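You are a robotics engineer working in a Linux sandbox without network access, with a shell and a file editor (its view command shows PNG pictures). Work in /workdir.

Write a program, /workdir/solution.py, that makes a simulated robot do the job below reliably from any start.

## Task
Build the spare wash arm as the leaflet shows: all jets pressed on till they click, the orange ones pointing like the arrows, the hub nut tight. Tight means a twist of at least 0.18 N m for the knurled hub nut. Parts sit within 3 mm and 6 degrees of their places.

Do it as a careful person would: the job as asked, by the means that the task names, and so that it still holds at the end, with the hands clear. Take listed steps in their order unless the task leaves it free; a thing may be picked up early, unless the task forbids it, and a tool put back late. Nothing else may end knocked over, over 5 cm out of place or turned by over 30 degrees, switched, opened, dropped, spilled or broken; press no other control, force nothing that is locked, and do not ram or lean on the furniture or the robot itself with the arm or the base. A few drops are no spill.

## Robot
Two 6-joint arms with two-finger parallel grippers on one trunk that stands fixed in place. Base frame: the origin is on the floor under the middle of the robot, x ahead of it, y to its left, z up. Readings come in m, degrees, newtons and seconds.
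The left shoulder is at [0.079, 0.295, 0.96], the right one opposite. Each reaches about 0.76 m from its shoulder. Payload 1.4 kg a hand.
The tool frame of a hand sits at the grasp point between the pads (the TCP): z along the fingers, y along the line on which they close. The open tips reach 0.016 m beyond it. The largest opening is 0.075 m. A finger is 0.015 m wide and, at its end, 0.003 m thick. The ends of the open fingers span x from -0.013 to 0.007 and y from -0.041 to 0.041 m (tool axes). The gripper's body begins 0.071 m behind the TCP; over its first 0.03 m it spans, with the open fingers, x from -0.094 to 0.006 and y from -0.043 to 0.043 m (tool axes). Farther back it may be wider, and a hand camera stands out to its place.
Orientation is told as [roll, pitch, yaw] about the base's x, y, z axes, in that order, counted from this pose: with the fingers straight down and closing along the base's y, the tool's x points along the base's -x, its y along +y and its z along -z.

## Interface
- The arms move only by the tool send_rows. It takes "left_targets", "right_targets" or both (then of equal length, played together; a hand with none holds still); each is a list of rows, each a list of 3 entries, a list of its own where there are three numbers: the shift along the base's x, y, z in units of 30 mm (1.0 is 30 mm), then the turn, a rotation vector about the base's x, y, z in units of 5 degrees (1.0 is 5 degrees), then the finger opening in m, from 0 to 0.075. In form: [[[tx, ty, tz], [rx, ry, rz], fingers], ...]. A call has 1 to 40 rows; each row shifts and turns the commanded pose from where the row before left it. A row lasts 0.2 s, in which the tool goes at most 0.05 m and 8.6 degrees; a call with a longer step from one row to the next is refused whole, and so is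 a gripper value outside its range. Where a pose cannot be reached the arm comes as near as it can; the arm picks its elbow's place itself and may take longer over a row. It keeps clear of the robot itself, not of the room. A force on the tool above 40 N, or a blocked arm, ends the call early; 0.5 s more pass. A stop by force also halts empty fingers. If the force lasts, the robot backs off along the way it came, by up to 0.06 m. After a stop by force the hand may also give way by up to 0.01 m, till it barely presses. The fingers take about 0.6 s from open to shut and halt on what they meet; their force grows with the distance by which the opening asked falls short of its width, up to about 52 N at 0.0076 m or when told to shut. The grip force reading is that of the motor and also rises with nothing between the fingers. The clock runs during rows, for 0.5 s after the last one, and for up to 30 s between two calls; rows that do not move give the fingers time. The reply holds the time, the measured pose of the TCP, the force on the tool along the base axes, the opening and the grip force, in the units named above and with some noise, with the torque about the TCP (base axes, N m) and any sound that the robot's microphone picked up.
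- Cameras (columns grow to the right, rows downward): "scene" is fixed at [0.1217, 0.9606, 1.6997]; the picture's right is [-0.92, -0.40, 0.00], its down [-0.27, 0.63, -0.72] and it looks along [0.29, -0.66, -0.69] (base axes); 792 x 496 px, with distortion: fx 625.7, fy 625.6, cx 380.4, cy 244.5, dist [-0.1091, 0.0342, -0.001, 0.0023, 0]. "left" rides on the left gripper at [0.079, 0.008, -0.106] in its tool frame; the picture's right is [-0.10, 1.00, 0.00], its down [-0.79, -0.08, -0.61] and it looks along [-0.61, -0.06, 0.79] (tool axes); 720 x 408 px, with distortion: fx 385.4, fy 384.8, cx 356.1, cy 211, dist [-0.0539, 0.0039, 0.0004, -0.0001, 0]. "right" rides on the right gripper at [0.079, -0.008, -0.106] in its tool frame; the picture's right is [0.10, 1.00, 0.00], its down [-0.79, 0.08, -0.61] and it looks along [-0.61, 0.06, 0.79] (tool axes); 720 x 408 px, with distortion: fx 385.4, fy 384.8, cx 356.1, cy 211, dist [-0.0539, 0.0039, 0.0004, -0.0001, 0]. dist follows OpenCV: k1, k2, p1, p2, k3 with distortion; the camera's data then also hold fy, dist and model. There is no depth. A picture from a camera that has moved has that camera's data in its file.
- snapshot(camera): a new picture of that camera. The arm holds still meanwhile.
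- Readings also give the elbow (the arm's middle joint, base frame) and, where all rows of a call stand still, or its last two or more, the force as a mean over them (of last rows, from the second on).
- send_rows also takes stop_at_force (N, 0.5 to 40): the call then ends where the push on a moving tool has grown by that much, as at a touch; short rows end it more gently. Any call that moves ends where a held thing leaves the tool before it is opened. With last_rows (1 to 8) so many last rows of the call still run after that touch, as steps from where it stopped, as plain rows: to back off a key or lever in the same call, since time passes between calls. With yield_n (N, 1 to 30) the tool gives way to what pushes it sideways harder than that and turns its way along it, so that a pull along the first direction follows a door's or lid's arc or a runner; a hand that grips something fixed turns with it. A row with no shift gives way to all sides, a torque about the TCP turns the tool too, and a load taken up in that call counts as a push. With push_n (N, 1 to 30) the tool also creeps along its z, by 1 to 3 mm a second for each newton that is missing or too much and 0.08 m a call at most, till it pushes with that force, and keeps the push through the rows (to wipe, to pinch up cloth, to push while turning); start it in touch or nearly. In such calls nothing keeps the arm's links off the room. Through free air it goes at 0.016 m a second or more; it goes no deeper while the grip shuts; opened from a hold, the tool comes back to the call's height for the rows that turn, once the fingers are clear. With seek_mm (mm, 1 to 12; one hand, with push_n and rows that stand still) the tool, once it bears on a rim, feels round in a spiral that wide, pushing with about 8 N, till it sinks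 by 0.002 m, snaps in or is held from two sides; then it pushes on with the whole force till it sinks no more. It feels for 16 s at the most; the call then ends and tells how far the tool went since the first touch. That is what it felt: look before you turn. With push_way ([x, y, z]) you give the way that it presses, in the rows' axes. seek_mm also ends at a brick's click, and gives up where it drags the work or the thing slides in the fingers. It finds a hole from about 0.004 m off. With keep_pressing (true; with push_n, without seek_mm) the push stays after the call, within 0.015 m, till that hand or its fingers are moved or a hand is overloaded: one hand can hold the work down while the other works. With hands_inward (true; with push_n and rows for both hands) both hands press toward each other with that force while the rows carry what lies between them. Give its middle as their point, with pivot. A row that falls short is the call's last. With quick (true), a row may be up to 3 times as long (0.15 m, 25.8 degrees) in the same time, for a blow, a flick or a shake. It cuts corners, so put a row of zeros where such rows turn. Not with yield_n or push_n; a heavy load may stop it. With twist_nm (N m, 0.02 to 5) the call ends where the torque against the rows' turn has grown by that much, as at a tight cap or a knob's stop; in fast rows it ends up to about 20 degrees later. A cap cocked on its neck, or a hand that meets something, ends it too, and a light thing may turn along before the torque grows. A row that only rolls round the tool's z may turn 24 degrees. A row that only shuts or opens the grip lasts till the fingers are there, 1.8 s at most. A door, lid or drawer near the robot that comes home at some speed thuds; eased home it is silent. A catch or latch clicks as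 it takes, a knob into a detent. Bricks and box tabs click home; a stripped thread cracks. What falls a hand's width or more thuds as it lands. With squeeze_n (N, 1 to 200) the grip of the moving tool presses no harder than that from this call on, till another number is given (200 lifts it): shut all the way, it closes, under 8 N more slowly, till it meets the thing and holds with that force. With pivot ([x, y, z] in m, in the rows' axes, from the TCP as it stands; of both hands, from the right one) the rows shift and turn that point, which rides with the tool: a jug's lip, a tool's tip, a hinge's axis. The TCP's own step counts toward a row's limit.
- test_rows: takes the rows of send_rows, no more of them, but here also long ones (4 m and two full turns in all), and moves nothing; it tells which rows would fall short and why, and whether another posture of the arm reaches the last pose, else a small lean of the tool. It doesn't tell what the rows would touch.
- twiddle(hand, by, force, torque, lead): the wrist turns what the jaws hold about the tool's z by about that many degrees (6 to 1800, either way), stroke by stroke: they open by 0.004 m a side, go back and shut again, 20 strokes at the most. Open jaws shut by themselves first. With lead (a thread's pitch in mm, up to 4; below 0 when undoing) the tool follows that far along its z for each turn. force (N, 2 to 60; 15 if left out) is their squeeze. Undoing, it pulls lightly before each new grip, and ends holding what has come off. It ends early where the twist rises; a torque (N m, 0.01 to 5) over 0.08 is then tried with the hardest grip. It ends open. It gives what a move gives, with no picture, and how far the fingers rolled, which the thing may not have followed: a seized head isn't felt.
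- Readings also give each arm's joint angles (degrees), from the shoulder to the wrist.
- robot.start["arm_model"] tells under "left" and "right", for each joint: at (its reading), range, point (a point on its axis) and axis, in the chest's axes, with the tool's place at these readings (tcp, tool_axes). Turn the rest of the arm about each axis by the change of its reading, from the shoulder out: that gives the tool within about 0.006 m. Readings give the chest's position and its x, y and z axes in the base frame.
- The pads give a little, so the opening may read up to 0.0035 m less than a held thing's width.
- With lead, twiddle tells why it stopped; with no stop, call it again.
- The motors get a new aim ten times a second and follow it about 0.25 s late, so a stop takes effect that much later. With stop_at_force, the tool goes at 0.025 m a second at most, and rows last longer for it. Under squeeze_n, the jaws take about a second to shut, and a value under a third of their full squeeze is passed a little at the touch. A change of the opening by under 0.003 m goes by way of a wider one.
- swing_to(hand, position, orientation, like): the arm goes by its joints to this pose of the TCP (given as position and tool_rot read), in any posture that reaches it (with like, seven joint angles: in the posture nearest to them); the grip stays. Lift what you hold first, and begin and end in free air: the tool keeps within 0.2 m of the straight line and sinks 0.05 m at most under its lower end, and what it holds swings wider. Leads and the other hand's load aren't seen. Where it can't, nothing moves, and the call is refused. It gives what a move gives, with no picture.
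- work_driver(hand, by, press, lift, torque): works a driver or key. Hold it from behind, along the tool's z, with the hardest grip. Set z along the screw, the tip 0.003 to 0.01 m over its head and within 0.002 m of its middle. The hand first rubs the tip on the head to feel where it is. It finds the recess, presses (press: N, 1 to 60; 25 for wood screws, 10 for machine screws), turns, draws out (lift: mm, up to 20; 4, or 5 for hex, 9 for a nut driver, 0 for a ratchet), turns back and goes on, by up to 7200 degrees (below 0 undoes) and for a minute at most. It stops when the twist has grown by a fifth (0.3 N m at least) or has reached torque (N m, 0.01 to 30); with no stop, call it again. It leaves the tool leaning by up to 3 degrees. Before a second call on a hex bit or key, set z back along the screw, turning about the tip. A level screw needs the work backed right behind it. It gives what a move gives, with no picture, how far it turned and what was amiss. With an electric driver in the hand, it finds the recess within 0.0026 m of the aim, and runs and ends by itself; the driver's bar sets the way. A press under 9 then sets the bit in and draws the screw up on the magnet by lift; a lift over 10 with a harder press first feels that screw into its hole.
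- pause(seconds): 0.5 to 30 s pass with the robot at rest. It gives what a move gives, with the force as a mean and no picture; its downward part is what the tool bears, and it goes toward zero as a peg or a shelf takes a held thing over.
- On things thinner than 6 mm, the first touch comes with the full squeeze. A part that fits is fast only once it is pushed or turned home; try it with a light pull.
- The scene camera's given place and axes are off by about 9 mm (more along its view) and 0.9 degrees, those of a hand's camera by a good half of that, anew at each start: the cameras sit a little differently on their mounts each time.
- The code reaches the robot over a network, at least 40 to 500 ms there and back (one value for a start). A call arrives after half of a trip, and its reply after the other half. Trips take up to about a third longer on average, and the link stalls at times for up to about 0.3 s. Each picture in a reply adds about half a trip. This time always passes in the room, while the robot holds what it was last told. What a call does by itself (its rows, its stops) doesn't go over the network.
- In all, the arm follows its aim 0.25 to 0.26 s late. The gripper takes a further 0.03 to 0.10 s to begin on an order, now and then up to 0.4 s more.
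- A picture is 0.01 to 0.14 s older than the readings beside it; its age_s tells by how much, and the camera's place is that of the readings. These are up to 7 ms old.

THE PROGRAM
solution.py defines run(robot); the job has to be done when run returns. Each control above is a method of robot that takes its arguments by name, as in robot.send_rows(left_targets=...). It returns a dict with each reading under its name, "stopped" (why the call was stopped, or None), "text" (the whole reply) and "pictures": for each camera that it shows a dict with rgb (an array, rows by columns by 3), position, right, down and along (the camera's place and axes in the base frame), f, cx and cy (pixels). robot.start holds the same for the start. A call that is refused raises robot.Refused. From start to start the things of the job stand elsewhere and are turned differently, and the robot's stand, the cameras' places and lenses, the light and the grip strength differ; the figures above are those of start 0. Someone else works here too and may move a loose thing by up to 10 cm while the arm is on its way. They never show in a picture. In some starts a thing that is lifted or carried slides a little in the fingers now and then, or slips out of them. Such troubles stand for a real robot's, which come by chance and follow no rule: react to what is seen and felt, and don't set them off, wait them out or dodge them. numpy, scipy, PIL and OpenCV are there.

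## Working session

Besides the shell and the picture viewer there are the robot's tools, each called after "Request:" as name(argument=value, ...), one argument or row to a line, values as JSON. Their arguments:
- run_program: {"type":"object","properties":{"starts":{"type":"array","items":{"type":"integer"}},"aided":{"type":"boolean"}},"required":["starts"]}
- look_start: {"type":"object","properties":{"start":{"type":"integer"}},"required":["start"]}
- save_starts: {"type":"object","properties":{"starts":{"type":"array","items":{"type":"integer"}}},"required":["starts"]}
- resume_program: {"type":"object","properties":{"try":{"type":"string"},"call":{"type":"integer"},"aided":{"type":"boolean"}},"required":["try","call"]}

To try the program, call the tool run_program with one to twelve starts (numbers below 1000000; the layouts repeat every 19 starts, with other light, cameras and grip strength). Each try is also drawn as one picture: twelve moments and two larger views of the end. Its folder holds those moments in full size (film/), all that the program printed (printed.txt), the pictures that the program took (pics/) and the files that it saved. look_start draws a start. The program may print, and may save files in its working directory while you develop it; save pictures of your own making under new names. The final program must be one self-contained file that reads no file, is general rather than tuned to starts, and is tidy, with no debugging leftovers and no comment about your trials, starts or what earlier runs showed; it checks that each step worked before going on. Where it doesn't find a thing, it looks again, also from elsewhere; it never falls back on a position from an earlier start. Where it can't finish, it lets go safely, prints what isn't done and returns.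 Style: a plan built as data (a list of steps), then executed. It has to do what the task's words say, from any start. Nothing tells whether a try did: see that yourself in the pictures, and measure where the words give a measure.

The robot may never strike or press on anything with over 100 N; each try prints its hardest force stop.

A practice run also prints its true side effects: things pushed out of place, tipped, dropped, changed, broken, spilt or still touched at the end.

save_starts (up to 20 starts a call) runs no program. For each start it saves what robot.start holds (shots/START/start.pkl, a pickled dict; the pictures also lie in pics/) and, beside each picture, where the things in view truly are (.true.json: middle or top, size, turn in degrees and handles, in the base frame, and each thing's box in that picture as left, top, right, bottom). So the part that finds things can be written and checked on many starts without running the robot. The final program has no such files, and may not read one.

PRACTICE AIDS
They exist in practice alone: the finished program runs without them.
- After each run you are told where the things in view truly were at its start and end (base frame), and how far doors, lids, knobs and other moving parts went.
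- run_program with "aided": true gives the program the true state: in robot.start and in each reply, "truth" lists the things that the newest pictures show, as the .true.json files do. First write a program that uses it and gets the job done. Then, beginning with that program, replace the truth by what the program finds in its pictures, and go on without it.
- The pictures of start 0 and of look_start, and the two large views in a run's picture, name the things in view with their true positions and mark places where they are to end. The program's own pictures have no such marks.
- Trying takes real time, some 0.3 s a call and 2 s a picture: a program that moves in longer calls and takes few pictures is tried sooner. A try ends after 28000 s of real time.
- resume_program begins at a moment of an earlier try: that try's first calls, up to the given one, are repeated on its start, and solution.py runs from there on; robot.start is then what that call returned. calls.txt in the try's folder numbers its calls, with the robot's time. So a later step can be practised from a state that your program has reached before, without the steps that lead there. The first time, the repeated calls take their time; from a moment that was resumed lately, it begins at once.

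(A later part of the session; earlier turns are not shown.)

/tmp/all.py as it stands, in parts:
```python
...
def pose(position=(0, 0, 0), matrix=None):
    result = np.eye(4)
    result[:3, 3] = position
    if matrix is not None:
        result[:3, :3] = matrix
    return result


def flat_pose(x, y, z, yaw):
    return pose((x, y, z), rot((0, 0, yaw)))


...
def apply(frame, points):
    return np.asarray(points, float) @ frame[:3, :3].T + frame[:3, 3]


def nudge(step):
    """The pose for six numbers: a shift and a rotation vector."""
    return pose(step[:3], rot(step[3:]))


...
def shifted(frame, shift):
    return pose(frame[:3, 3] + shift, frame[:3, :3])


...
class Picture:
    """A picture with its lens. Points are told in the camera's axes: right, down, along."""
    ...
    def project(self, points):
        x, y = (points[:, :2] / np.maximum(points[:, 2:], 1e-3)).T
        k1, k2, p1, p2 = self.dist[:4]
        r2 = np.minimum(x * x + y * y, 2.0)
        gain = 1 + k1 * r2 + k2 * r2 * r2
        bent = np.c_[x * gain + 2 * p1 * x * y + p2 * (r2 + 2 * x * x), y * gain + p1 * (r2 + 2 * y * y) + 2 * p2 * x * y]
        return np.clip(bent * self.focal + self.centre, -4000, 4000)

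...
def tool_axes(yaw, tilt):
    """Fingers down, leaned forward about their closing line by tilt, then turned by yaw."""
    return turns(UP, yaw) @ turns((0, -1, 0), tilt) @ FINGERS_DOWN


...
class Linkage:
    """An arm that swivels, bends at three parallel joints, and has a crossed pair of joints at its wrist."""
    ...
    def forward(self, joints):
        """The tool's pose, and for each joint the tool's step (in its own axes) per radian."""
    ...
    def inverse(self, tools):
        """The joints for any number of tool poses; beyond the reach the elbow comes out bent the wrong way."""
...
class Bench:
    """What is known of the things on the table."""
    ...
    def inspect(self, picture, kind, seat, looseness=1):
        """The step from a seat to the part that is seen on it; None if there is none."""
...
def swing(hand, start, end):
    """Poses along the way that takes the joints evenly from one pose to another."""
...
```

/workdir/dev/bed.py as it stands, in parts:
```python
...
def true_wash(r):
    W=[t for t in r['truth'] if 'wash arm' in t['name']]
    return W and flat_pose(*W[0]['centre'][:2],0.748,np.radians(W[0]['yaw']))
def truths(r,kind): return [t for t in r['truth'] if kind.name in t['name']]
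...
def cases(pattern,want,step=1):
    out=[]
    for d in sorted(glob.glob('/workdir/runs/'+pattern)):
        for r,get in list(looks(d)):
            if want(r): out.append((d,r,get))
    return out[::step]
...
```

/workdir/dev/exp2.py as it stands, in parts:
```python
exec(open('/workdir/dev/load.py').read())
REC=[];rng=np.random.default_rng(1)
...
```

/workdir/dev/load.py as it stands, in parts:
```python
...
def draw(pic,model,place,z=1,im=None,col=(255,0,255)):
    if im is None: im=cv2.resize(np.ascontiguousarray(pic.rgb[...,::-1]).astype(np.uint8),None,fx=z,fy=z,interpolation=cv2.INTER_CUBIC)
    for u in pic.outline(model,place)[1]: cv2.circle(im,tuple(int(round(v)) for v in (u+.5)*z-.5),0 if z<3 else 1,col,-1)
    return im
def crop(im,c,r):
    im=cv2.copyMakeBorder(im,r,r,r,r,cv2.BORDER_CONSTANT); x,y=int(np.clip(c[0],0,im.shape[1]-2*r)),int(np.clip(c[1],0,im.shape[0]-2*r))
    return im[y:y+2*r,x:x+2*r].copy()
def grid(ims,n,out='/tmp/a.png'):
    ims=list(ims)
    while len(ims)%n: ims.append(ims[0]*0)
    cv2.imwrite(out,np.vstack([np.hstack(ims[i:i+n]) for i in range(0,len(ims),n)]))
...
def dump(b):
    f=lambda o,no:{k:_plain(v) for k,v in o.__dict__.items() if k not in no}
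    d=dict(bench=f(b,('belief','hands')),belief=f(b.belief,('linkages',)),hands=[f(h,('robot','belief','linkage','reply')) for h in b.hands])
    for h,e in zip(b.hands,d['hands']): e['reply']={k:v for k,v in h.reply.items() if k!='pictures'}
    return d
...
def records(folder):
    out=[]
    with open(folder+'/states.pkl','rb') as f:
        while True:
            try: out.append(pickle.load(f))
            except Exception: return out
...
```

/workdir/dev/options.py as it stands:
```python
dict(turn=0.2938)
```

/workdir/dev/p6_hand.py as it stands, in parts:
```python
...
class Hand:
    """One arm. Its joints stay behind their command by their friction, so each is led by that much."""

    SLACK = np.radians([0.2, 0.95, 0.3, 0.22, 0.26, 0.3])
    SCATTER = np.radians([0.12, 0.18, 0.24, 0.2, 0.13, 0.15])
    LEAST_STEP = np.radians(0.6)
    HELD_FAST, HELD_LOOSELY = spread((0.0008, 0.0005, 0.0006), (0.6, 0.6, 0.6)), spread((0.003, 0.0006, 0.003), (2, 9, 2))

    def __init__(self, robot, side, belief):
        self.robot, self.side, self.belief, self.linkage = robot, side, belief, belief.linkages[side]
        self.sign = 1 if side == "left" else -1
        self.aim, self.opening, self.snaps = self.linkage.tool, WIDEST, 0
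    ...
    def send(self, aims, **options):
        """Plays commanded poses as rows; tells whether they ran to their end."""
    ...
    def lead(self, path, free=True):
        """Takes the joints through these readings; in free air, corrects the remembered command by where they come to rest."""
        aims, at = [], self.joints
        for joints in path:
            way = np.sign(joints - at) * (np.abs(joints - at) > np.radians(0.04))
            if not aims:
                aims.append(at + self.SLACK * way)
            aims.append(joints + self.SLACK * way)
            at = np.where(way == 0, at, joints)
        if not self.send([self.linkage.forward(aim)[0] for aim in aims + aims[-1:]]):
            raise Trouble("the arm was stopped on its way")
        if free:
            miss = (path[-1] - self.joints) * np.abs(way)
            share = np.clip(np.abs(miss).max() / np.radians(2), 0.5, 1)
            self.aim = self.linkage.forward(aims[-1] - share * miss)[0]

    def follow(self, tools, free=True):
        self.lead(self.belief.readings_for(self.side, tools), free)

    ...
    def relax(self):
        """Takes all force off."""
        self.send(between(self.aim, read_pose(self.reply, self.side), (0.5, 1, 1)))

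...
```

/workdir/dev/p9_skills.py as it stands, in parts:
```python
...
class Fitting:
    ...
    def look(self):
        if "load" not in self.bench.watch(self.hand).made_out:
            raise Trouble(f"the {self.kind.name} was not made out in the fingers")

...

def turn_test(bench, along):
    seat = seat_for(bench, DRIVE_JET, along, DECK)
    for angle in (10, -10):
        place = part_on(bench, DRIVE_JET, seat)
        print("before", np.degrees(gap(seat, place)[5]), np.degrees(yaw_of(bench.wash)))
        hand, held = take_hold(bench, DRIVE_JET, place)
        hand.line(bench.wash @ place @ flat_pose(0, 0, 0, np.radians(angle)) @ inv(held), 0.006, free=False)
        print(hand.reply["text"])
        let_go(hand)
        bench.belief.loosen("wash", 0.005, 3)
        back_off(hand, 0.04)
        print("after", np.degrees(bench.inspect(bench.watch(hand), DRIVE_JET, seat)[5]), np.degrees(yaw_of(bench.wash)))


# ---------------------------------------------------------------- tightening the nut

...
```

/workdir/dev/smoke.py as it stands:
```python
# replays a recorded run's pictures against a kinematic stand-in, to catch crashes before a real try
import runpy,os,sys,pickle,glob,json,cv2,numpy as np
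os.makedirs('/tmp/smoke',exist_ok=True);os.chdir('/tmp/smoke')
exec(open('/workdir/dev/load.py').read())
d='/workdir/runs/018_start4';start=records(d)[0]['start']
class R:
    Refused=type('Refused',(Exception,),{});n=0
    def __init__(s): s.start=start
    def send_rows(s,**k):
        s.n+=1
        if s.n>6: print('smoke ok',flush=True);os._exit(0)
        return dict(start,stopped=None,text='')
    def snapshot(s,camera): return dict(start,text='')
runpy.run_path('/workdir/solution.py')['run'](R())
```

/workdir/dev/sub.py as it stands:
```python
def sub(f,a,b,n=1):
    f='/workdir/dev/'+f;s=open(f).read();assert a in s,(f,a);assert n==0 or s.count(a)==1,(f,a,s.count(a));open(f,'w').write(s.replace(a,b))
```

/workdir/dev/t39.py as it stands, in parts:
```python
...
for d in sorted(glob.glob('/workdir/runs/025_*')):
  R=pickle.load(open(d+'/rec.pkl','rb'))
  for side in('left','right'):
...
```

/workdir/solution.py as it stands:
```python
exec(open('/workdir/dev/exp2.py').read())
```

Request:
run_program(
  starts=[20,54],
  aided=true,
)

```text
start 20: the program ran to its end; ended at 183 s after 112 calls; force stops 0; side effects: none; picture: runs/026_start20/film.png
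truly, at the start (base frame, m): drive jet middle [0.386, 0.209, 0.756], turned -176.0 degrees; slip ring middle [0.369, 0.07, 0.752], turned 112.0 degrees; bearing collar middle [0.491, 0.108, 0.754], turned -83.0 degrees; hub seal middle [0.449, -0.325, 0.752], turned 162.0 degrees; round jet middle [0.534, 0.242, 0.749], turned -177.0 degrees; round jet middle [0.505, -0.097, 0.756], turned -102.0 degrees; round jet middle [0.564, -0.328, 0.756], turned 115.0 degrees; round jet middle [0.473, -0.162, 0.756], turned 88.0 degrees; drive jet middle [0.536, -0.385, 0.748], turned -149.0 degrees; knurled hub nut middle [0.36, -0.321, 0.756], turned 44.0 degrees; green work board middle [0.53, -0.05, 0.744], turned -90.0 degrees; spare wash arm middle [0.565, -0.05, 0.778], turned -90.0 degrees
truly, at the end (base frame, m): drive jet middle [0.386, 0.209, 0.756], turned -176.0 degrees; slip ring middle [0.369, 0.07, 0.752], turned 112.0 degrees; bearing collar middle [0.491, 0.108, 0.754], turned -83.0 degrees; hub seal middle [0.449, -0.325, 0.752], turned 162.0 degrees; round jet middle [0.534, 0.242, 0.749], turned -177.0 degrees; round jet middle [0.505, -0.097, 0.756], turned -102.0 degrees; round jet middle [0.564, -0.328, 0.756], turned 115.0 degrees; round jet middle [0.473, -0.162, 0.756], turned 88.0 degrees; drive jet middle [0.536, -0.385, 0.748], turned -149.0 degrees; knurled hub nut middle [0.36, -0.321, 0.756], turned 44.0 degrees
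rms [1.25 1.04 1.04 1.24] >1.5 [0.25 0.15 0.15 0.25] rad tan z deg [1.09 0.36 2.07 0.37]

start 54: the program ran to its end; ended at 192 s after 112 calls; force stops 0; side effects: none; picture: runs/026_start54/film.png
truly, at the start (base frame, m): drive jet middle [0.636, 0.241, 0.756], turned -133.0 degrees; slip ring middle [0.541, 0.352, 0.744], turned 159.0 degrees; bearing collar middle [0.473, 0.069, 0.754], turned -9.0 degrees; hub seal middle [0.511, 0.184, 0.752], turned 127.0 degrees; round jet middle [0.476, 0.132, 0.756], turned 84.0 degrees; round jet middle [0.589, 0.298, 0.748], turned -60.0 degrees; round jet middle [0.555, 0.057, 0.756], turned -148.0 degrees; round jet middle [0.457, 0.005, 0.756], turned -52.0 degrees; drive jet middle [0.466, -0.194, 0.756], turned 86.0 degrees; knurled hub nut middle [0.589, -0.286, 0.754], turned 165.0 degrees; green work board middle [0.63, 0.0, 0.744], turned -90.0 degrees
truly, at the end (base frame, m): drive jet middle [0.636, 0.241, 0.756], turned -133.0 degrees; slip ring middle [0.541, 0.352, 0.744], turned 159.0 degrees; bearing collar middle [0.473, 0.069, 0.754], turned -9.0 degrees; hub seal middle [0.511, 0.184, 0.752], turned 127.0 degrees; round jet middle [0.476, 0.132, 0.756], turned 84.0 degrees; round jet middle [0.589, 0.298, 0.748], turned -60.0 degrees; round jet middle [0.555, 0.057, 0.756], turned -148.0 degrees; round jet middle [0.457, 0.005, 0.756], turned -52.0 degrees; drive jet middle [0.466, -0.194, 0.756], turned 86.0 degrees; knurled hub nut middle [0.589, -0.286, 0.754], turned 165.0 degrees
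rms [1.01 1.52 0.86 1.16] >1.5 [0.15 0.35 0.05 0.15] rad tan z deg [1.08 0.44 2.2  0.36]
```

```bash
cd /workdir/dev; cat > t42.py <<'E'
exec(open('/workdir/dev/load.py').read())
ALL=[]
for d in sorted(glob.glob('/workdir/runs/026_*')):
  R=pickle.load(open(d+'/rec.pkl','rb'));st=records(d.replace('026','020'))[0]['start']
  for side in('left','right'):
    L=Linkage(st,side);S=[r for r in R if r['side']==side]
    for a,b in list(zip(S,S[1:]))[:32]:
        if d.endswith('54') and side=='left':
            print(b['tag'][:4].ljust(4),len(b['cmd']),'dcmd',np.degrees(b['cmd'][-1]-a['cmd'][-1])[1:4],'dq',np.degrees(b['j']-a['j'])[1:4],'err',np.degrees(b['cmd'][-1]-b['j'])[1:4],'F',b['F'])
    P=[(a,b) for a,b in zip(S,S[1:])][:-1];grp=np.cumsum([b['tag']=='go' for a,b in P]);k=np.array([b['tag']!='go' for a,b in P])
    err=np.degrees([b['cmd'][-1]-b['j'] for a,b in P])[k];sg=np.sign([b['cmd'][-1]-a['j'] for a,b in P])[k];dq=np.degrees([b['j']-a['j'] for a,b in P])[k];grp=grp[k];res=[]
    for j in (1,2,3):
        A=np.c_[np.eye(5)[grp],sg[:,j],dq[:,j]];v=np.linalg.lstsq(A,err[:,j],rcond=None)[0];res.append(err[:,j]-A@v);print(j,v,res[-1].std().round(2))
    ALL.append(np.array(res).T)
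ALL=np.vstack(ALL);w,v=np.linalg.eigh(np.cov(ALL.T));print(np.sqrt(w),v)
E
python t42.py
```

```text
1 [-0.14 -0.12 -0.04 -0.05  0.    1.21 -0.31] 0.33
2 [-0.3  -0.19 -0.2  -0.39 -0.2   0.91 -0.15] 0.4
3 [ 0.15  0.03  0.12  0.28  0.16  0.64 -0.09] 0.29
1 [-0.24 -0.01  0.02 -0.46 -0.5   1.29 -0.37] 0.27
2 [ 0.08 -0.05  0.12  0.43  0.46  0.85 -0.21] 0.41
3 [-0.15 -0.08 -0.09 -0.18 -0.2   0.61 -0.1 ] 0.31
line 5 dcmd [ 0.24  3.5  -3.24] dq [ 0.5  3.2 -3.3] err [ 0.55 -0.34  0.18] F [-3.1, -0.4, 0.4]
trim 3 dcmd [-2.41  1.56 -1.79] dq [-0.3  0.6 -1.1] err [-1.56  0.62 -0.51] F [2.7, 0.3, 0.2]
trim 3 dcmd [ 3.03 -1.93  1.4 ] dq [ 0.7 -0.9  0.4] err [ 0.77 -0.41  0.49] F [-0.6, -0.1, -0.3]
trim 3 dcmd [-2.66  2.6  -2.15] dq [-0.1  0.7 -0.7] err [-1.79  1.49 -0.96] F [5.4, -0.2, -0.1]
trim 3 dcmd [ 2.64  0.95 -1.21] dq [ 0.   2.1 -2.1] err [ 0.86  0.34 -0.07] F [0.7, 0.4, 1.1]
line 6 dcmd [-2.83 -3.25  3.79] dq [-1. -2.  3.] err [-0.97 -0.92  0.71] F [0.0, 0.7, -0.4]
trim 3 dcmd [ 2.79 -0.75  0.32] dq [ 1.4 -1.7  0.9] err [0.42 0.03 0.13] F [-2.8, -0.2, 0.0]
trim 3 dcmd [-2.39  2.46 -2.24] dq [-0.1  1.2 -1.1] err [-1.87  1.29 -1.01] F [0.0, -0.8, -0.2]
trim 3 dcmd [-0.35  0.82 -0.83] dq [-0.8  1.3 -1.3] err [-1.42  0.81 -0.53] F [4.4, -0.5, -1.1]
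trim 3 dcmd [ 2.4   1.15 -1.52] dq [ 0.2  1.5 -1.8] err [ 0.78  0.46 -0.25] F [0.4, -0.2, 0.3]
go   8 dcmd [  6.03 -18.07   1.92] dq [  6.7 -18.7   2.1] err [ 0.1   1.09 -0.43] F [-1.6, 0.1, 0.0]
line 6 dcmd [-2.24  4.84 -4.38] dq [-0.2  4.3 -3.7] err [-1.94  1.63 -1.11] F [3.0, -0.9, 0.1]
trim 3 dcmd [-0.46  1.99 -1.83] dq [-0.9  2.8 -2.4] err [-1.51  0.82 -0.53] F [2.8, -1.3, -0.9]
trim 3 dcmd [ 2.7  -1.42  0.79] dq [0.1 0.1 0. ] err [ 1.09 -0.71  0.26] F [-2.3, 2.5, 0.3]
trim 3 dcmd [ 0.75 -0.9   0.42] dq [ 1.3 -1.7  0.6] err [0.55 0.09 0.08] F [-2.7, 0.5, -0.4]
trim 3 dcmd [-2.38  3.61 -3.29] dq [-0.2  2.6 -2.2] err [-1.64  1.1  -1.01] F [3.4, -2.1, -0.1]
line 6 dcmd [-0.51 -4.23  4.37] dq [-0.7 -3.9  3.7] err [-1.45  0.77 -0.34] F [0.9, -0.2, -0.7]
trim 3 dcmd [-0.64  3.26 -2.68] dq [-0.1  2.3 -1.7] err [-1.99  1.73 -1.32] F [3.0, -1.6, 0.0]
trim 3 dcmd [ 2.88 -1.94  1.29] dq [ 0.3 -0.5 -0.1] err [0.59 0.29 0.07] F [-2.5, 1.2, 0.8]
trim 3 dcmd [-2.68  2.72 -2.12] dq [-0.3  1.7 -1.2] err [-1.78  1.31 -0.86] F [4.5, -1.5, 0.9]
trim 3 dcmd [ 3.46 -2.04  1.09] dq [ 0.2  0.3 -0.3] err [ 1.48 -1.03  0.53] F [-2.2, 2.0, 0.2]
go   9 dcmd [-3.9  -4.1  31.12] dq [-1.2 -5.6 31.5] err [-1.22  0.47  0.15] F [2.0, -0.3, -1.1]
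line 6 dcmd [-0.18  4.73 -4.12] dq [-0.2  4.7 -3.7] err [-1.21  0.5  -0.27] F [3.8, -1.2, 0.9]
trim 3 dcmd [-0.59  2.   -1.86] dq [-0.2  1.1 -1. ] err [-1.6   1.4  -1.13] F [1.9, -0.5, -0.3]
trim 3 dcmd [-0.37  1.6  -1.61] dq [-0.8  2.6 -2.3] err [-1.16  0.39 -0.43] F [1.4, -1.0, 0.3]
trim 3 dcmd [ 2.78 -2.04  1.44] dq [ 0.9 -1.7  1. ] err [0.72 0.06 0.  ] F [-0.2, 0.2, 0.4]
trim 3 dcmd [ 0.56  1.79 -1.92] dq [ 0.5  1.7 -1.7] err [ 0.79  0.15 -0.21] F [-2.5, 0.8, -0.2]
line 6 dcmd [-2.5  -4.15  4.27] dq [-0.6 -3.7  3.5] err [-1.12 -0.3   0.55] F [-0.3, 0.5, -1.1]
trim 3 dcmd [-0.64  2.87 -2.24] dq [-0.7  2.2 -1.5] err [-1.05  0.37 -0.18] F [1.9, -0.9, -1.1]
trim 3 dcmd [ 3.09 -1.79  1.09] dq [ 0.5 -0.7  0.4] err [ 1.53 -0.72  0.51] F [-0.5, 0.2, 0.7]
trim 3 dcmd [ 0.97 -0.95  0.59] dq [ 1.8 -1.1  0.8] err [ 0.7  -0.57  0.29] F [-1.2, 1.1, -0.5]
trim 3 dcmd [-2.81  3.85 -3.61] dq [-0.1  1.9 -2.3] err [-2.01  1.38 -1.01] F [2.8, -1.2, 0.4]
1 [-0.4  -0.41 -0.12 -0.15  0.05  1.35 -0.42] 0.26
2 [ 0.09  0.76  0.22 -0.22  0.09  0.91 -0.2 ] 0.41
3 [-0.01 -0.35 -0.12  0.09 -0.07  0.5  -0.04] 0.33
1 [-0.09 -0.25 -0.08 -0.21  0.11  1.32 -0.43] 0.17
2 [-0.16 -0.05 -0.12  0.04 -0.59  0.81 -0.18] 0.43
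3 [ 0.05 -0.14  0.04 -0.21  0.47  0.5  -0.06] 0.32
[0.13 0.24 0.51] [[ 0.07  0.97 -0.22]
 [ 0.6   0.13  0.79]
 [ 0.8  -0.19 -0.57]]
```

```bash
cd /workdir/dev; cat > exp3.py <<'E'
exec(open('/workdir/dev/load.py').read())
def run(robot):
    b=Bench(robot);h=b.hands[0];L=h.linkage
    Q=lambda r:np.array(r['left_joint angles'])[[0,1,3,4,5,6]]
    out=open('log.txt','w')
    r,a,t=.52,.0,20
    p=L.foot*(1,1,0)+(r*np.cos(a),-h.sign*r*np.sin(a),0.86);g=pose(p,tool_axes(-h.sign*a,np.radians(t)));h.follow(swing(h,h.tool,g));h.relax()
    q0=Q(h.reply);c0=L.inverse(h.aim)
    def go(aims):
        h.send(aims);return np.degrees(L.inverse(h.aim)-c0)[1:4]-(Q(h.reply)-q0)[1:4]
    pitch=lambda d:pose(h.aim[:3,3],rot((0,np.radians(d),0))@h.aim[:3,:3])
    W={'none':lambda A:[A]*2,'roll2':lambda A:[A@flat_pose(0,0,0,.035),A],'roll5':lambda A:[A@flat_pose(0,0,0,.09),A],
       'roll2x3':lambda A:[A@flat_pose(0,0,0,.035),A]*3,'y1.5':lambda A:[shifted(A,(0,.0015,0)),A],'y1x3':lambda A:[shifted(A,(0,.001,0)),shifted(A,(0,-.001,0))]*2+[A]}
    for tag,w in W.items():
        for s in (1,-1):
            go([pitch(s*1.0)]*2);print(tag,s,*[go([pitch(s*.3)]+w(pitch(s*.3))) for k in range(6)],file=out)
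    out.close()
E
echo "exec(open('/workdir/dev/exp3.py').read())" > ../solution.py; python smoke.py
```

```text
smoke ok
```

Request:
run_program(
  starts=[54],
  aided=true,
)

```text
start 54: the program ran to its end; ended at 139 s after 86 calls; force stops 0; side effects: none; picture: runs/027_start54/film.png
truly, at the start (base frame, m): drive jet middle [0.636, 0.241, 0.756], turned -133.0 degrees; slip ring middle [0.541, 0.352, 0.744], turned 159.0 degrees; bearing collar middle [0.473, 0.069, 0.754], turned -9.0 degrees; hub seal middle [0.511, 0.184, 0.752], turned 127.0 degrees; round jet middle [0.476, 0.132, 0.756], turned 84.0 degrees; round jet middle [0.589, 0.298, 0.748], turned -60.0 degrees; round jet middle [0.555, 0.057, 0.756], turned -148.0 degrees; round jet middle [0.457, 0.005, 0.756], turned -52.0 degrees; drive jet middle [0.466, -0.194, 0.756], turned 86.0 degrees; knurled hub nut middle [0.589, -0.286, 0.754], turned 165.0 degrees; green work board middle [0.63, 0.0, 0.744], turned -90.0 degrees
truly, at the end (base frame, m): slip ring middle [0.541, 0.352, 0.744], turned 159.0 degrees; bearing collar middle [0.473, 0.069, 0.754], turned -9.0 degrees; hub seal middle [0.511, 0.184, 0.752], turned 127.0 degrees; round jet middle [0.476, 0.132, 0.756], turned 84.0 degrees; round jet middle [0.589, 0.298, 0.748], turned -60.0 degrees; round jet middle [0.555, 0.057, 0.756], turned -148.0 degrees; round jet middle [0.457, 0.005, 0.756], turned -52.0 degrees; drive jet middle [0.466, -0.194, 0.756], turned 86.0 degrees; knurled hub nut middle [0.589, -0.286, 0.754], turned 165.0 degrees; green work board middle [0.63, 0.0, 0.744], turned -90.0 degrees; spare wash arm middle [0.665, 0.0, 0.778], turned -90.0 degrees
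```

```bash
cat /workdir/runs/027_start54/log.txt
```

```text
none 1 [ 1.47 -1.64  1.27] [ 1.1  -1.07  0.78] [ 1.53 -1.82  1.39] [ 1.08 -0.79  0.41] [ 1.54 -1.68  1.14] [ 0.81 -0.29  0.28]
none -1 [-0.95  0.11 -0.36] [-1.37  0.83 -1.06] [-0.89 -0.25 -0.25] [-1.3   0.54 -0.94] [-1.    0.23 -0.42] [-1.5  1.  -1.1]
roll2 1 [ 0.47 -0.54  0.37] [ 0.8  -0.57  0.18] [ 0.43 -0.12  0.09] [ 0.78 -0.49  0.21] [ 1.24 -0.98  0.54] [ 0.71 -0.29  0.18]
roll2 -1 [-0.85 -0.19 -0.06] [-0.77 -0.27 -0.06] [-0.99  0.15 -0.25] [-1.2   0.64 -0.54] [-0.7  -0.27 -0.22] [-1.   0.2 -0.4]
roll5 1 [ 0.67 -0.34 -0.13] [ 1.   -0.67  0.18] [ 0.43  0.28 -0.21] [ 0.68 -0.19 -0.09] [ 0.84 -0.48  0.14] [ 0.91 -0.69  0.28]
roll5 -1 [-0.65 -0.39 -0.16] [-0.97  0.23 -0.46] [-0.79 -0.15 -0.15] [-0.8  -0.36  0.06] [-1.2   0.53 -0.42] [-1.1  0.3 -0.4]
roll2x3 1 [ 0.67 -0.04 -0.13] [ 0.5  -0.37  0.08] [ 0.53 -0.72  0.29] [ 0.58  0.21 -0.29] [ 0.64 -0.08 -0.06] [ 0.81 -0.39 -0.02]
roll2x3 -1 [-0.75 -0.09 -0.06] [-0.87  0.03 -0.36] [-0.89 -0.05 -0.05] [-1.    0.24 -0.44] [-0.7  -0.27 -0.02] [-1.   0.1 -0.3]
y1.5 1 [ 0.87 -1.14  0.67] [ 1.2  -0.97  0.58] [ 0.93 -0.52  0.29] [ 1.38 -1.39  1.01] [ 0.94 -0.48  0.24] [ 1.41 -1.29  0.88]
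y1.5 -1 [-0.75  0.11 -0.36] [-0.77 -0.07 -0.16] [-1.09  0.45 -0.85] [-1.3   0.84 -1.14] [-0.9   0.23 -0.52] [-1.   0.2 -0.6]
y1x3 1 [ 0.87 -0.64  0.27] [ 1.2  -1.07  0.78] [ 0.93 -0.52  0.29] [ 1.18 -1.19  0.91] [0.64 0.02 0.04] [ 1.11 -0.89  0.68]
y1x3 -1 [-0.95  0.41 -0.76] [-1.07  0.43 -0.66] [-1.19  0.45 -0.75] [-0.9   0.04 -0.24] [-1.    0.23 -0.42] [-1.2  0.5 -0.7]
```

```bash
cd /workdir/dev; python - <<'E'
from sub import sub
sub('p6_hand.py','''        if not self.send([self.linkage.forward(aim)[0] for aim in aims + aims[-1:]]):
''','''        last_roll = self.LAST_ROLL * (way[5] or 1)
        if not self.send([self.linkage.forward(aim)[0] for aim in aims + [aims[-1] - last_roll, aims[-1]]]):
''')
sub('p6_hand.py','SLACK = np.radians([0.2, 0.95, 0.3, 0.22, 0.26, 0.3])','SLACK = np.radians([0.2, 0.85, 0.25, 0.15, 0.26, 0.3])\n    LAST_ROLL = np.radians([0, 0, 0, 0, 0, 3])  # the arm ignores a very small last step of its command, so moves end on this one')
E
echo "exec(open('/workdir/dev/exp2.py').read())" > ../solution.py; python smoke.py
```

```text
smoke ok
```

Request:
run_program(
  starts=[20,54],
  aided=true,
)

```text
start 20: the program ran to its end; ended at 207 s after 112 calls; force stops 0; side effects: none; picture: runs/028_start20/film.png
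truly, at the start (base frame, m): drive jet middle [0.386, 0.209, 0.756], turned -176.0 degrees; slip ring middle [0.369, 0.07, 0.752], turned 112.0 degrees; bearing collar middle [0.491, 0.108, 0.754], turned -83.0 degrees; hub seal middle [0.449, -0.325, 0.752], turned 162.0 degrees; round jet middle [0.534, 0.242, 0.749], turned -177.0 degrees; round jet middle [0.505, -0.097, 0.756], turned -102.0 degrees; round jet middle [0.564, -0.328, 0.756], turned 115.0 degrees; round jet middle [0.473, -0.162, 0.756], turned 88.0 degrees; drive jet middle [0.536, -0.385, 0.748], turned -149.0 degrees; knurled hub nut middle [0.36, -0.321, 0.756], turned 44.0 degrees; green work board middle [0.53, -0.05, 0.744], turned -90.0 degrees; spare wash arm middle [0.565, -0.05, 0.778], turned -90.0 degrees
truly, at the end (base frame, m): drive jet middle [0.386, 0.209, 0.756], turned -176.0 degrees; slip ring middle [0.369, 0.07, 0.752], turned 112.0 degrees; bearing collar middle [0.491, 0.108, 0.754], turned -83.0 degrees; hub seal middle [0.449, -0.325, 0.752], turned 162.0 degrees; round jet middle [0.534, 0.242, 0.749], turned -177.0 degrees; round jet middle [0.505, -0.097, 0.756], turned -102.0 degrees; round jet middle [0.564, -0.328, 0.756], turned 115.0 degrees; round jet middle [0.473, -0.162, 0.756], turned 88.0 degrees; drive jet middle [0.536, -0.385, 0.748], turned -149.0 degrees; knurled hub nut middle [0.36, -0.321, 0.756], turned 44.0 degrees
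rms [1.26 1.18 1.26 1.42] >1.5 [0.25 0.25 0.2  0.2 ] rad tan z deg [1.22 0.39 1.84 0.39]

start 54: the program ran to its end; ended at 216 s after 112 calls; force stops 0; side effects: none; picture: runs/028_start54/film.png
truly, at the start (base frame, m): drive jet middle [0.636, 0.241, 0.756], turned -133.0 degrees; slip ring middle [0.541, 0.352, 0.744], turned 159.0 degrees; bearing collar middle [0.473, 0.069, 0.754], turned -9.0 degrees; hub seal middle [0.511, 0.184, 0.752], turned 127.0 degrees; round jet middle [0.476, 0.132, 0.756], turned 84.0 degrees; round jet middle [0.589, 0.298, 0.748], turned -60.0 degrees; round jet middle [0.555, 0.057, 0.756], turned -148.0 degrees; round jet middle [0.457, 0.005, 0.756], turned -52.0 degrees; drive jet middle [0.466, -0.194, 0.756], turned 86.0 degrees; knurled hub nut middle [0.589, -0.286, 0.754], turned 165.0 degrees; green work board middle [0.63, 0.0, 0.744], turned -90.0 degrees
truly, at the end (base frame, m): drive jet middle [0.636, 0.241, 0.756], turned -133.0 degrees; slip ring middle [0.541, 0.352, 0.744], turned 159.0 degrees; bearing collar middle [0.473, 0.069, 0.754], turned -9.0 degrees; hub seal middle [0.511, 0.184, 0.752], turned 127.0 degrees; round jet middle [0.476, 0.132, 0.756], turned 84.0 degrees; round jet middle [0.589, 0.298, 0.748], turned -60.0 degrees; round jet middle [0.555, 0.057, 0.756], turned -148.0 degrees; round jet middle [0.457, 0.005, 0.756], turned -52.0 degrees; drive jet middle [0.466, -0.194, 0.756], turned 86.0 degrees; knurled hub nut middle [0.589, -0.286, 0.754], turned 165.0 degrees
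rms [1.   1.15 0.89 1.32] >1.5 [0.1  0.15 0.1  0.25] rad tan z deg [1.02 0.41 1.92 0.39]
```

```bash
cd /workdir/dev; sed -i 's/026/028/g' t42.py; python t42.py
```

```text
1 [-0.02  0.25 -0.06  0.08 -0.03  0.74  0.05] 0.25
2 [-0.26 -0.59 -0.41 -0.4  -0.42  0.4  -0.06] 0.29
3 [ 0.16  0.32  0.21  0.26  0.27  0.2  -0.03] 0.21
1 [-0.23 -0.14 -0.06 -0.33 -0.28  0.97 -0.18] 0.25
2 [ 0.09  0.16 -0.16  0.35  0.42  0.29 -0.08] 0.29
3 [-0.1  -0.08  0.1  -0.23 -0.25  0.25 -0.05] 0.23
line 6 dcmd [ 0.26  3.44 -3.15] dq [ 0.3  3.5 -3.1] err [ 0.57 -0.25  0.14] F [0.3, -0.7, 0.9]
trim 4 dcmd [-2.22  1.72 -1.94] dq [-0.3  1.1 -1.6] err [-1.35  0.36 -0.2 ] F [2.7, 0.3, 0.3]
trim 4 dcmd [ 2.68 -1.67  1.09] dq [ 0.4 -0.8  0.3] err [ 0.93 -0.51  0.59] F [-0.2, -0.2, -0.2]
trim 4 dcmd [ 0.57 -0.47  0.42] dq [ 0.8 -0.9  0.8] err [ 0.7  -0.08  0.21] F [1.1, 0.3, -0.1]
trim 4 dcmd [-2.3   3.93 -3.73] dq [-0.6  4.  -3.7] err [-1.   -0.15  0.19] F [0.3, 0.2, 0.4]
line 7 dcmd [-0.48 -4.3   4.48] dq [-0.6 -5.   5.1] err [-0.88  0.55 -0.44] F [-1.7, -0.3, -0.8]
trim 4 dcmd [-0.57  3.59 -3.05] dq [-0.1  3.6 -3.3] err [-1.35  0.54 -0.18] F [3.1, -0.1, 0.2]
trim 4 dcmd [ 2.5  -1.59  1.03] dq [ 1.1 -1.7  1.1] err [ 0.05  0.65 -0.25] F [-1.7, 0.8, 0.1]
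trim 4 dcmd [-2.11  1.48 -1.13] dq [-0.6  1.2 -0.7] err [-1.46  0.93 -0.68] F [3.1, -0.4, 0.2]
trim 4 dcmd [ 2.3   0.67 -1.26] dq [ 0.4  1.  -1.6] err [ 0.44  0.59 -0.34] F [1.8, -0.1, 0.3]
go   9 dcmd [  5.76 -17.58   1.43] dq [  6.6 -19.3   2.2] err [-0.4   2.31 -1.11] F [-0.9, 0.4, 0.6]
line 7 dcmd [-2.38  5.74 -4.69] dq [-1.4  7.1 -5.3] err [-1.39  0.95 -0.5 ] F [2.8, -1.2, 0.6]
trim 4 dcmd [ 2.74 -1.72  0.75] dq [ 1.  -1.3  0.5] err [ 0.36  0.53 -0.25] F [-3.3, 1.6, -0.2]
trim 4 dcmd [-2.34  2.92 -2.51] dq [-0.6  2.9 -2.1] err [-1.38  0.54 -0.66] F [1.1, -1.3, -0.3]
trim 4 dcmd [ 2.33 -2.    1.22] dq [ 0.5 -1.7  0.6] err [ 0.45  0.24 -0.04] F [-3.4, 1.1, -1.1]
trim 4 dcmd [-2.4   4.31 -3.83] dq [-0.7  4.2 -3.8] err [-1.25  0.35 -0.07] F [2.4, -1.2, 0.0]
line 7 dcmd [ 2.04 -5.8   5.65] dq [ 0.6 -6.1  5.8] err [ 0.19  0.66 -0.22] F [-1.8, 0.5, 0.5]
trim 4 dcmd [-2.15  2.71 -2.22] dq [-0.6  2.6 -1.8] err [-1.36  0.76 -0.64] F [3.0, 0.0, -0.2]
trim 4 dcmd [ 2.71 -1.84  1.05] dq [ 0.9 -1.5  0.5] err [ 0.45  0.42 -0.08] F [0.1, 0.8, -0.8]
trim 4 dcmd [-2.44  2.59 -1.99] dq [-0.8  2.9 -2.1] err [-1.19  0.11  0.03] F [4.5, -1.5, 0.2]
trim 4 dcmd [ 3.13 -1.74  0.7 ] dq [ 1.5 -1.8  0.5] err [0.44 0.18 0.23] F [-0.9, 0.3, -0.2]
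go   10 dcmd [-4.44 -3.13 30.81] dq [-2.3 -4.1 31.6] err [-1.7   1.15 -0.56] F [0.3, -0.2, 0.9]
line 7 dcmd [-0.35  4.93 -4.45] dq [-0.7  5.3 -4.4] err [-1.35  0.78 -0.61] F [-0.8, -0.5, 0.1]
trim 4 dcmd [-0.74  2.37 -2.32] dq [-0.8  2.4 -2.4] err [-1.29  0.74 -0.53] F [1.1, 0.4, -0.9]
trim 4 dcmd [ 2.93 -1.75  0.98] dq [ 0.9 -1.2  0.5] err [ 0.74  0.2  -0.05] F [-2.2, 1.1, 0.2]
trim 4 dcmd [ 0.75 -0.67  0.52] dq [ 1.2 -0.8  0.5] err [ 0.29  0.33 -0.03] F [-2.0, 1.2, 0.2]
trim 4 dcmd [-2.25  3.27 -3.03] dq [-0.4  2.3 -2.2] err [-1.56  1.3  -0.85] F [2.0, -1.6, -0.5]
line 7 dcmd [-0.65 -3.8   4.05] dq [-0.7 -3.1  3.4] err [-1.51  0.6  -0.21] F [1.0, -0.7, -0.1]
trim 4 dcmd [-0.6   2.67 -2.23] dq [-0.8  2.4 -2.1] err [-1.31  0.88 -0.33] F [4.5, -1.8, 0.6]
trim 4 dcmd [ 2.81 -1.51  0.85] dq [ 0.9 -0.7  0.6] err [ 0.6   0.06 -0.08] F [-1.5, 0.8, 0.0]
trim 4 dcmd [ 0.67 -0.76  0.42] dq [ 1.  -1.1  0.4] err [ 0.27  0.4  -0.06] F [-0.1, 0.2, -0.8]
trim 4 dcmd [-2.21  3.33 -3.03] dq [-0.5  2.8 -2.7] err [-1.45  0.93 -0.38] F [2.8, -1.3, 0.0]
1 [-0.34 -0.47 -0.48 -0.74 -0.47  0.89  0.01] 0.23
2 [ 0.24  0.53  0.68  0.89  0.82  0.34 -0.07] 0.31
3 [-0.08 -0.26 -0.37 -0.44 -0.52  0.29 -0.06] 0.23
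1 [-0.03 -0.02 -0.25 -0.16 -0.26  0.98 -0.22] 0.26
2 [-0.2  -0.03  0.16  0.35  0.3   0.53 -0.13] 0.29
3 [ 0.11 -0.08 -0.15 -0.28 -0.32  0.24 -0.03] 0.19
[0.1  0.22 0.37] [[ 0.02  0.92 -0.4 ]
 [ 0.57  0.32  0.76]
 [ 0.82 -0.25 -0.52]]
```

```bash
cd /workdir/dev; cp /tmp/p6_old.py p6_hand.py; echo "{}" > options.py; python - <<'E'
from sub import sub
import re
sub('p6_hand.py','np.radians([0.25, 1.0, 0.35, 0.25, 0.28, 0.36])','np.radians([0.2, 0.92, 0.3, 0.2, 0.26, 0.3])')
sub('p6_hand.py','[0, 0, 0, 0, 0, 1.5]','[0, 0, 0, 0, 0, 2]')
sub('p6_hand.py','aims[:-1] + [aims[-1] - last_roll, aims[-1], aims[-1]]','aims + [aims[-1] - last_roll, aims[-1]]')
s=open('p9_skills.py').read();a=s.index('def turn_test');b=s.index('# ---------------------------------------------------------------- tightening');open('p9_skills.py','w').write(s[:a]+s[b:])
s=open('harness.py').read();s=re.sub(r"    if opt.get\('turn'\).*\n","",s);open('harness.py','w').write(s)
E
cat t35.py; cd ../runs; for s in 19 26; do n=$(grep -n "stuck on the hub" 020_start$s/log.txt | head -1 | cut -d: -f1); sed -n "$((n-16)),$((n+3))p" 020_start$s/log.txt | cut -c1-170; echo; done
```

```text
exec(open('/workdir/dev/bed.py').read())
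old=looks_right
def looks_right(p,k,pl,least=9):
    r=old(p,k,pl,least);c=colours_round(p,pl,(k.radius+k.bore)/2,k.height,least);l=np.log(c+4);print('   looks',r,len(c),np.median(c,0),np.percentile(l[:,0]-l[:,1],[10,50,90]),np.percentile(l[:,2]-l[:,1],[10,50,90]),np.median(l[:,1]).round(2));return r
of=fit_outline
for d,n in (('20',531),('27',434),('19',405),('33',402),('21',408),('26',505),('29',374),('54',608),('36',369),('32',360)):
    _,r,get=cases('020_start'+d,lambda r:r['n']==n)[0];b,h=get();p=b.look(h);print(d,n)
    if b.mounted[-1][0] is NUT:
        ex=inv(p.camera)@b.wash@b.mounted[-1][1];f=seek_outline(p,partial(part_edges,NUT),ex,spread((.0008,.0008,.004),(1,1,.1)));print('  ',f.support,f.strain,gap(ex,f.place)[:3]*1e3);looks_right(p,NUT,f.place)
    else:
        q=b.parts(NUT)[0];f=seek_outline(p,partial(part_edges,NUT),inv(p.camera)@q.place,spread((.004,.004,.001),(3,3,.1)));print('  ',f.support,f.strain);looks_right(p,NUT,f.place)
  pick 248 left slip ring leaning 0.86 [564.09 328.16 743.93] h89 cost 1.7 y89 t5 -> y-0 t20 [556.66 281.08 744.71]
    width 0.0383
  pick 263 left slip ring flat 0.87 [553.94 281.79 744.38] h-0 cost 1.7 y-0 t10 -> y-21 t10 False
    width 0.038
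         272 ['go'] [-0.91 -1.45 73.38 -0.65  0.18 70.04] F [-1.5  1.  -0.9]
      look 273 [-0.95 -1.78 71.87 -0.78  0.28 70.09] true ['[-1.0 -1.0 92] y88 T1']
         274 ['line'] [ 0.06  1.33 60.62 -0.04 -0.44 70.07] F [-0.5 -0.2 -0.5]
      look 275 [-0.64  1.64 60.24  0.   -0.27 70.12] true ['[-1.0 2.0 80] y88 T0']
         276 ['trim'] [-0.34 -0.3  55.47 -0.56  0.18 71.25] F [-0.8 -0.4 -0.2]
         277 ['trim'] [-0.23 -0.15 49.4  -0.79  0.54 71.21] F [-1.2 -0.5 -0.2]
      look 278 [-0.53 -0.13 48.97 -0.84  0.6  71.13] true ['[-1.0 0.0 69] y89 T1']
    lined 278 [-0.53 -0.13 48.97 -0.84  0.6  71.13] inhand [-0.16 -0.04 -0.14 -0.21  0.03 -0.  ]
         279 ['trim'] [-0.15  0.22 41.01 -1.03  0.85 71.36] F [-1.1  0.2  0.3]
         280 ['lean_on'] [ 0.16  0.9  38.73 -1.04  0.87 71.31] F [-0.5  0.4 -0.5]
         281 ['line'] [ 0.49  0.79 27.37 -0.32 -0.17 70.51] F [ 0.9  0.5 14.2]
    pressed False [ 0.78 -0.5  27.37] y-21 t10 70.5 F 14.2
  TROUBLE 281 the slip ring stuck on the hub
         282 ['relax'] [ 0.76  1.08 28.17 -0.32 -0.28 70.5 ] F [0.2 0.6 1.2]
         283 ['line'] [ 0.97  1.39 81.15 -0.38 -0.25 70.49] F [ 0.1 -1.  -0.1]
    inspect 292 slip ring None 16.0 []

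         325 ['lean_on'] [ 0.44  1.41  0.14 -0.03  0.02 69.16] F [1.6 1.7 5.3]
    pressed True [ 1.41 -0.43  0.14] y20 t-0 69.2 F 5.3
         326 ['relax'] [ 0.72  0.49  0.86 -0.14  0.05 69.14] F [-1.3  0.   0.7]
    inspect 329 slip ring [ 0.22  0.35  5.63 -0.22 -0.03  0.  ] 16.0 ['[0.0 0.0 20] y186 T0']
  TROUBLE 329 the slip ring does not sit on its place
    inspect 332 slip ring [ 0.15  0.47  5.46 -0.21 -0.01 -0.  ] 16.0 ['[0.0 0.0 20] y186 T0']
         339 ['line'] [0.44 0.32 4.62 0.4  0.15 0.02] F [2.6 1.  2.6]
         340 ['lean_on'] [0.33 0.37 4.23 0.41 0.15 0.02] F [1.7 0.1 4.6]
         341 ['lean_on'] [0.37 0.22 3.97 0.41 0.15 0.02] F [1.9 0.5 5.8]
         342 ['lean_on'] [0.21 0.24 3.65 0.42 0.21 0.03] F [1.9 1.1 8. ]
         343 ['lean_on'] [0.15 0.43 3.42 0.44 0.21 0.03] F [2.2 0.  8.9]
         344 ['lean_on'] [0.14 0.46 3.1  0.45 0.22 0.03] F [-0.3 -0.1 10.8]
         345 ['lean_on'] [0.1  0.59 3.   0.47 0.22 0.03] F [ 1.   0.4 12.7]
         346 ['lean_on'] [0.07 0.68 2.54 0.54 0.22 0.02] F [ 1.1  0.2 13.9]
         347 ['lean_on'] [-0.12  0.34  2.05  0.53  0.22  0.03] F [-1.4 -1.  14.2]
    pressed False [0.34 0.12 2.05] y0 t1 0.0 F 14.2
  TROUBLE 347 the slip ring stuck on the hub
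         348 ['relax'] [-0.06  0.16  4.91  0.5   0.21  0.08] F [2.4 0.6 2.4]
         349 ['line'] [-0.2   0.37 59.45  0.41  0.16  0.12] F [ 3.   0.2 -0.1]
    inspect 359 slip ring None 16.0 []
```

```bash
cd /workdir/dev; cat > t43.py <<'E'
exec(open('/workdir/dev/bed.py').read())
C=cases('020_*',lambda r:r['caller'][-2:]==['put_on','watch'] or 'part_on' in r['caller'] or 'measure_nut' in r['caller'])
OUT=[]
for d,r,get in C:
    b,h=get();W=true_wash(r)
    if not len(W): continue
    kind,seat=b.mounted[-1]
    if 'part_on' in r['caller']: continue
    p=b.look(h)
    T=[apply(inv(W),t['centre']) for t in truths(r,kind)];T=[t for t in T if np.hypot(t[0]-seat[0,3],t[1])<0.004]
    if 'put_on' in r['caller']: b.mounted.pop()
    OUT.append((d[-7:],r['n'],kind.name,seat,T[0][2]-kind.height/2 if T else None,{k:v for k,v in p.__dict__.items()},b.wash))
pickle.dump(OUT,open('/tmp/seated.pkl','wb'));print(len(OUT))
E
time python t43.py
cat > t44.py <<'E'
exec(open('/workdir/dev/load.py').read())
K={k.name:k for k in STOCK};ims=[];E={}
class B: pass
for d,n,name,seat,z,pd,wash in pickle.load(open('/tmp/seated.pkl','rb')):
    p=Picture.__new__(Picture);p.__dict__.update(pd);b=B();b.wash=wash;k=K[name]
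    s=Bench.inspect(b,p,k,seat)
    e=None if s is None or z is None else (seat[2,3]+s[2]-z)*1e3
    if e is None or abs(e)>1.2: print(d,n,name,z,e)
    else: E.setdefault(name,[]).append(e)
    if name==sys.argv[1] and len(ims)<18:
        pl=inv(p.camera)@wash@seat@(nudge(s) if s is not None else np.eye(4));ims.append(crop(draw(p,partial(part_edges,k),pl,2),p.project(pl[None,:3,3])[0]*2,130))
for k,v in E.items(): print(k,len(v),np.mean(v).round(2),np.std(v).round(2))
grid(ims,6)
E
python t44.py "slip ring"
```

```text
Traceback (most recent call last):
  File "/workdir/dev/t43.py", line 7, in <module>
    kind,seat=b.mounted[-1]
              ~~~~~~~~~^^^^
IndexError: list index out of range

real	0m26.674s
user	0m22.565s
sys	0m1.485s
Traceback (most recent call last):
  File "/workdir/dev/t44.py", line 4, in <module>
    for d,n,name,seat,z,pd,wash in pickle.load(open('/tmp/seated.pkl','rb')):
                                               ~~~~^^^^^^^^^^^^^^^^^^^^^^^^
FileNotFoundError: [Errno 2] No such file or directory: '/tmp/seated.pkl'
```

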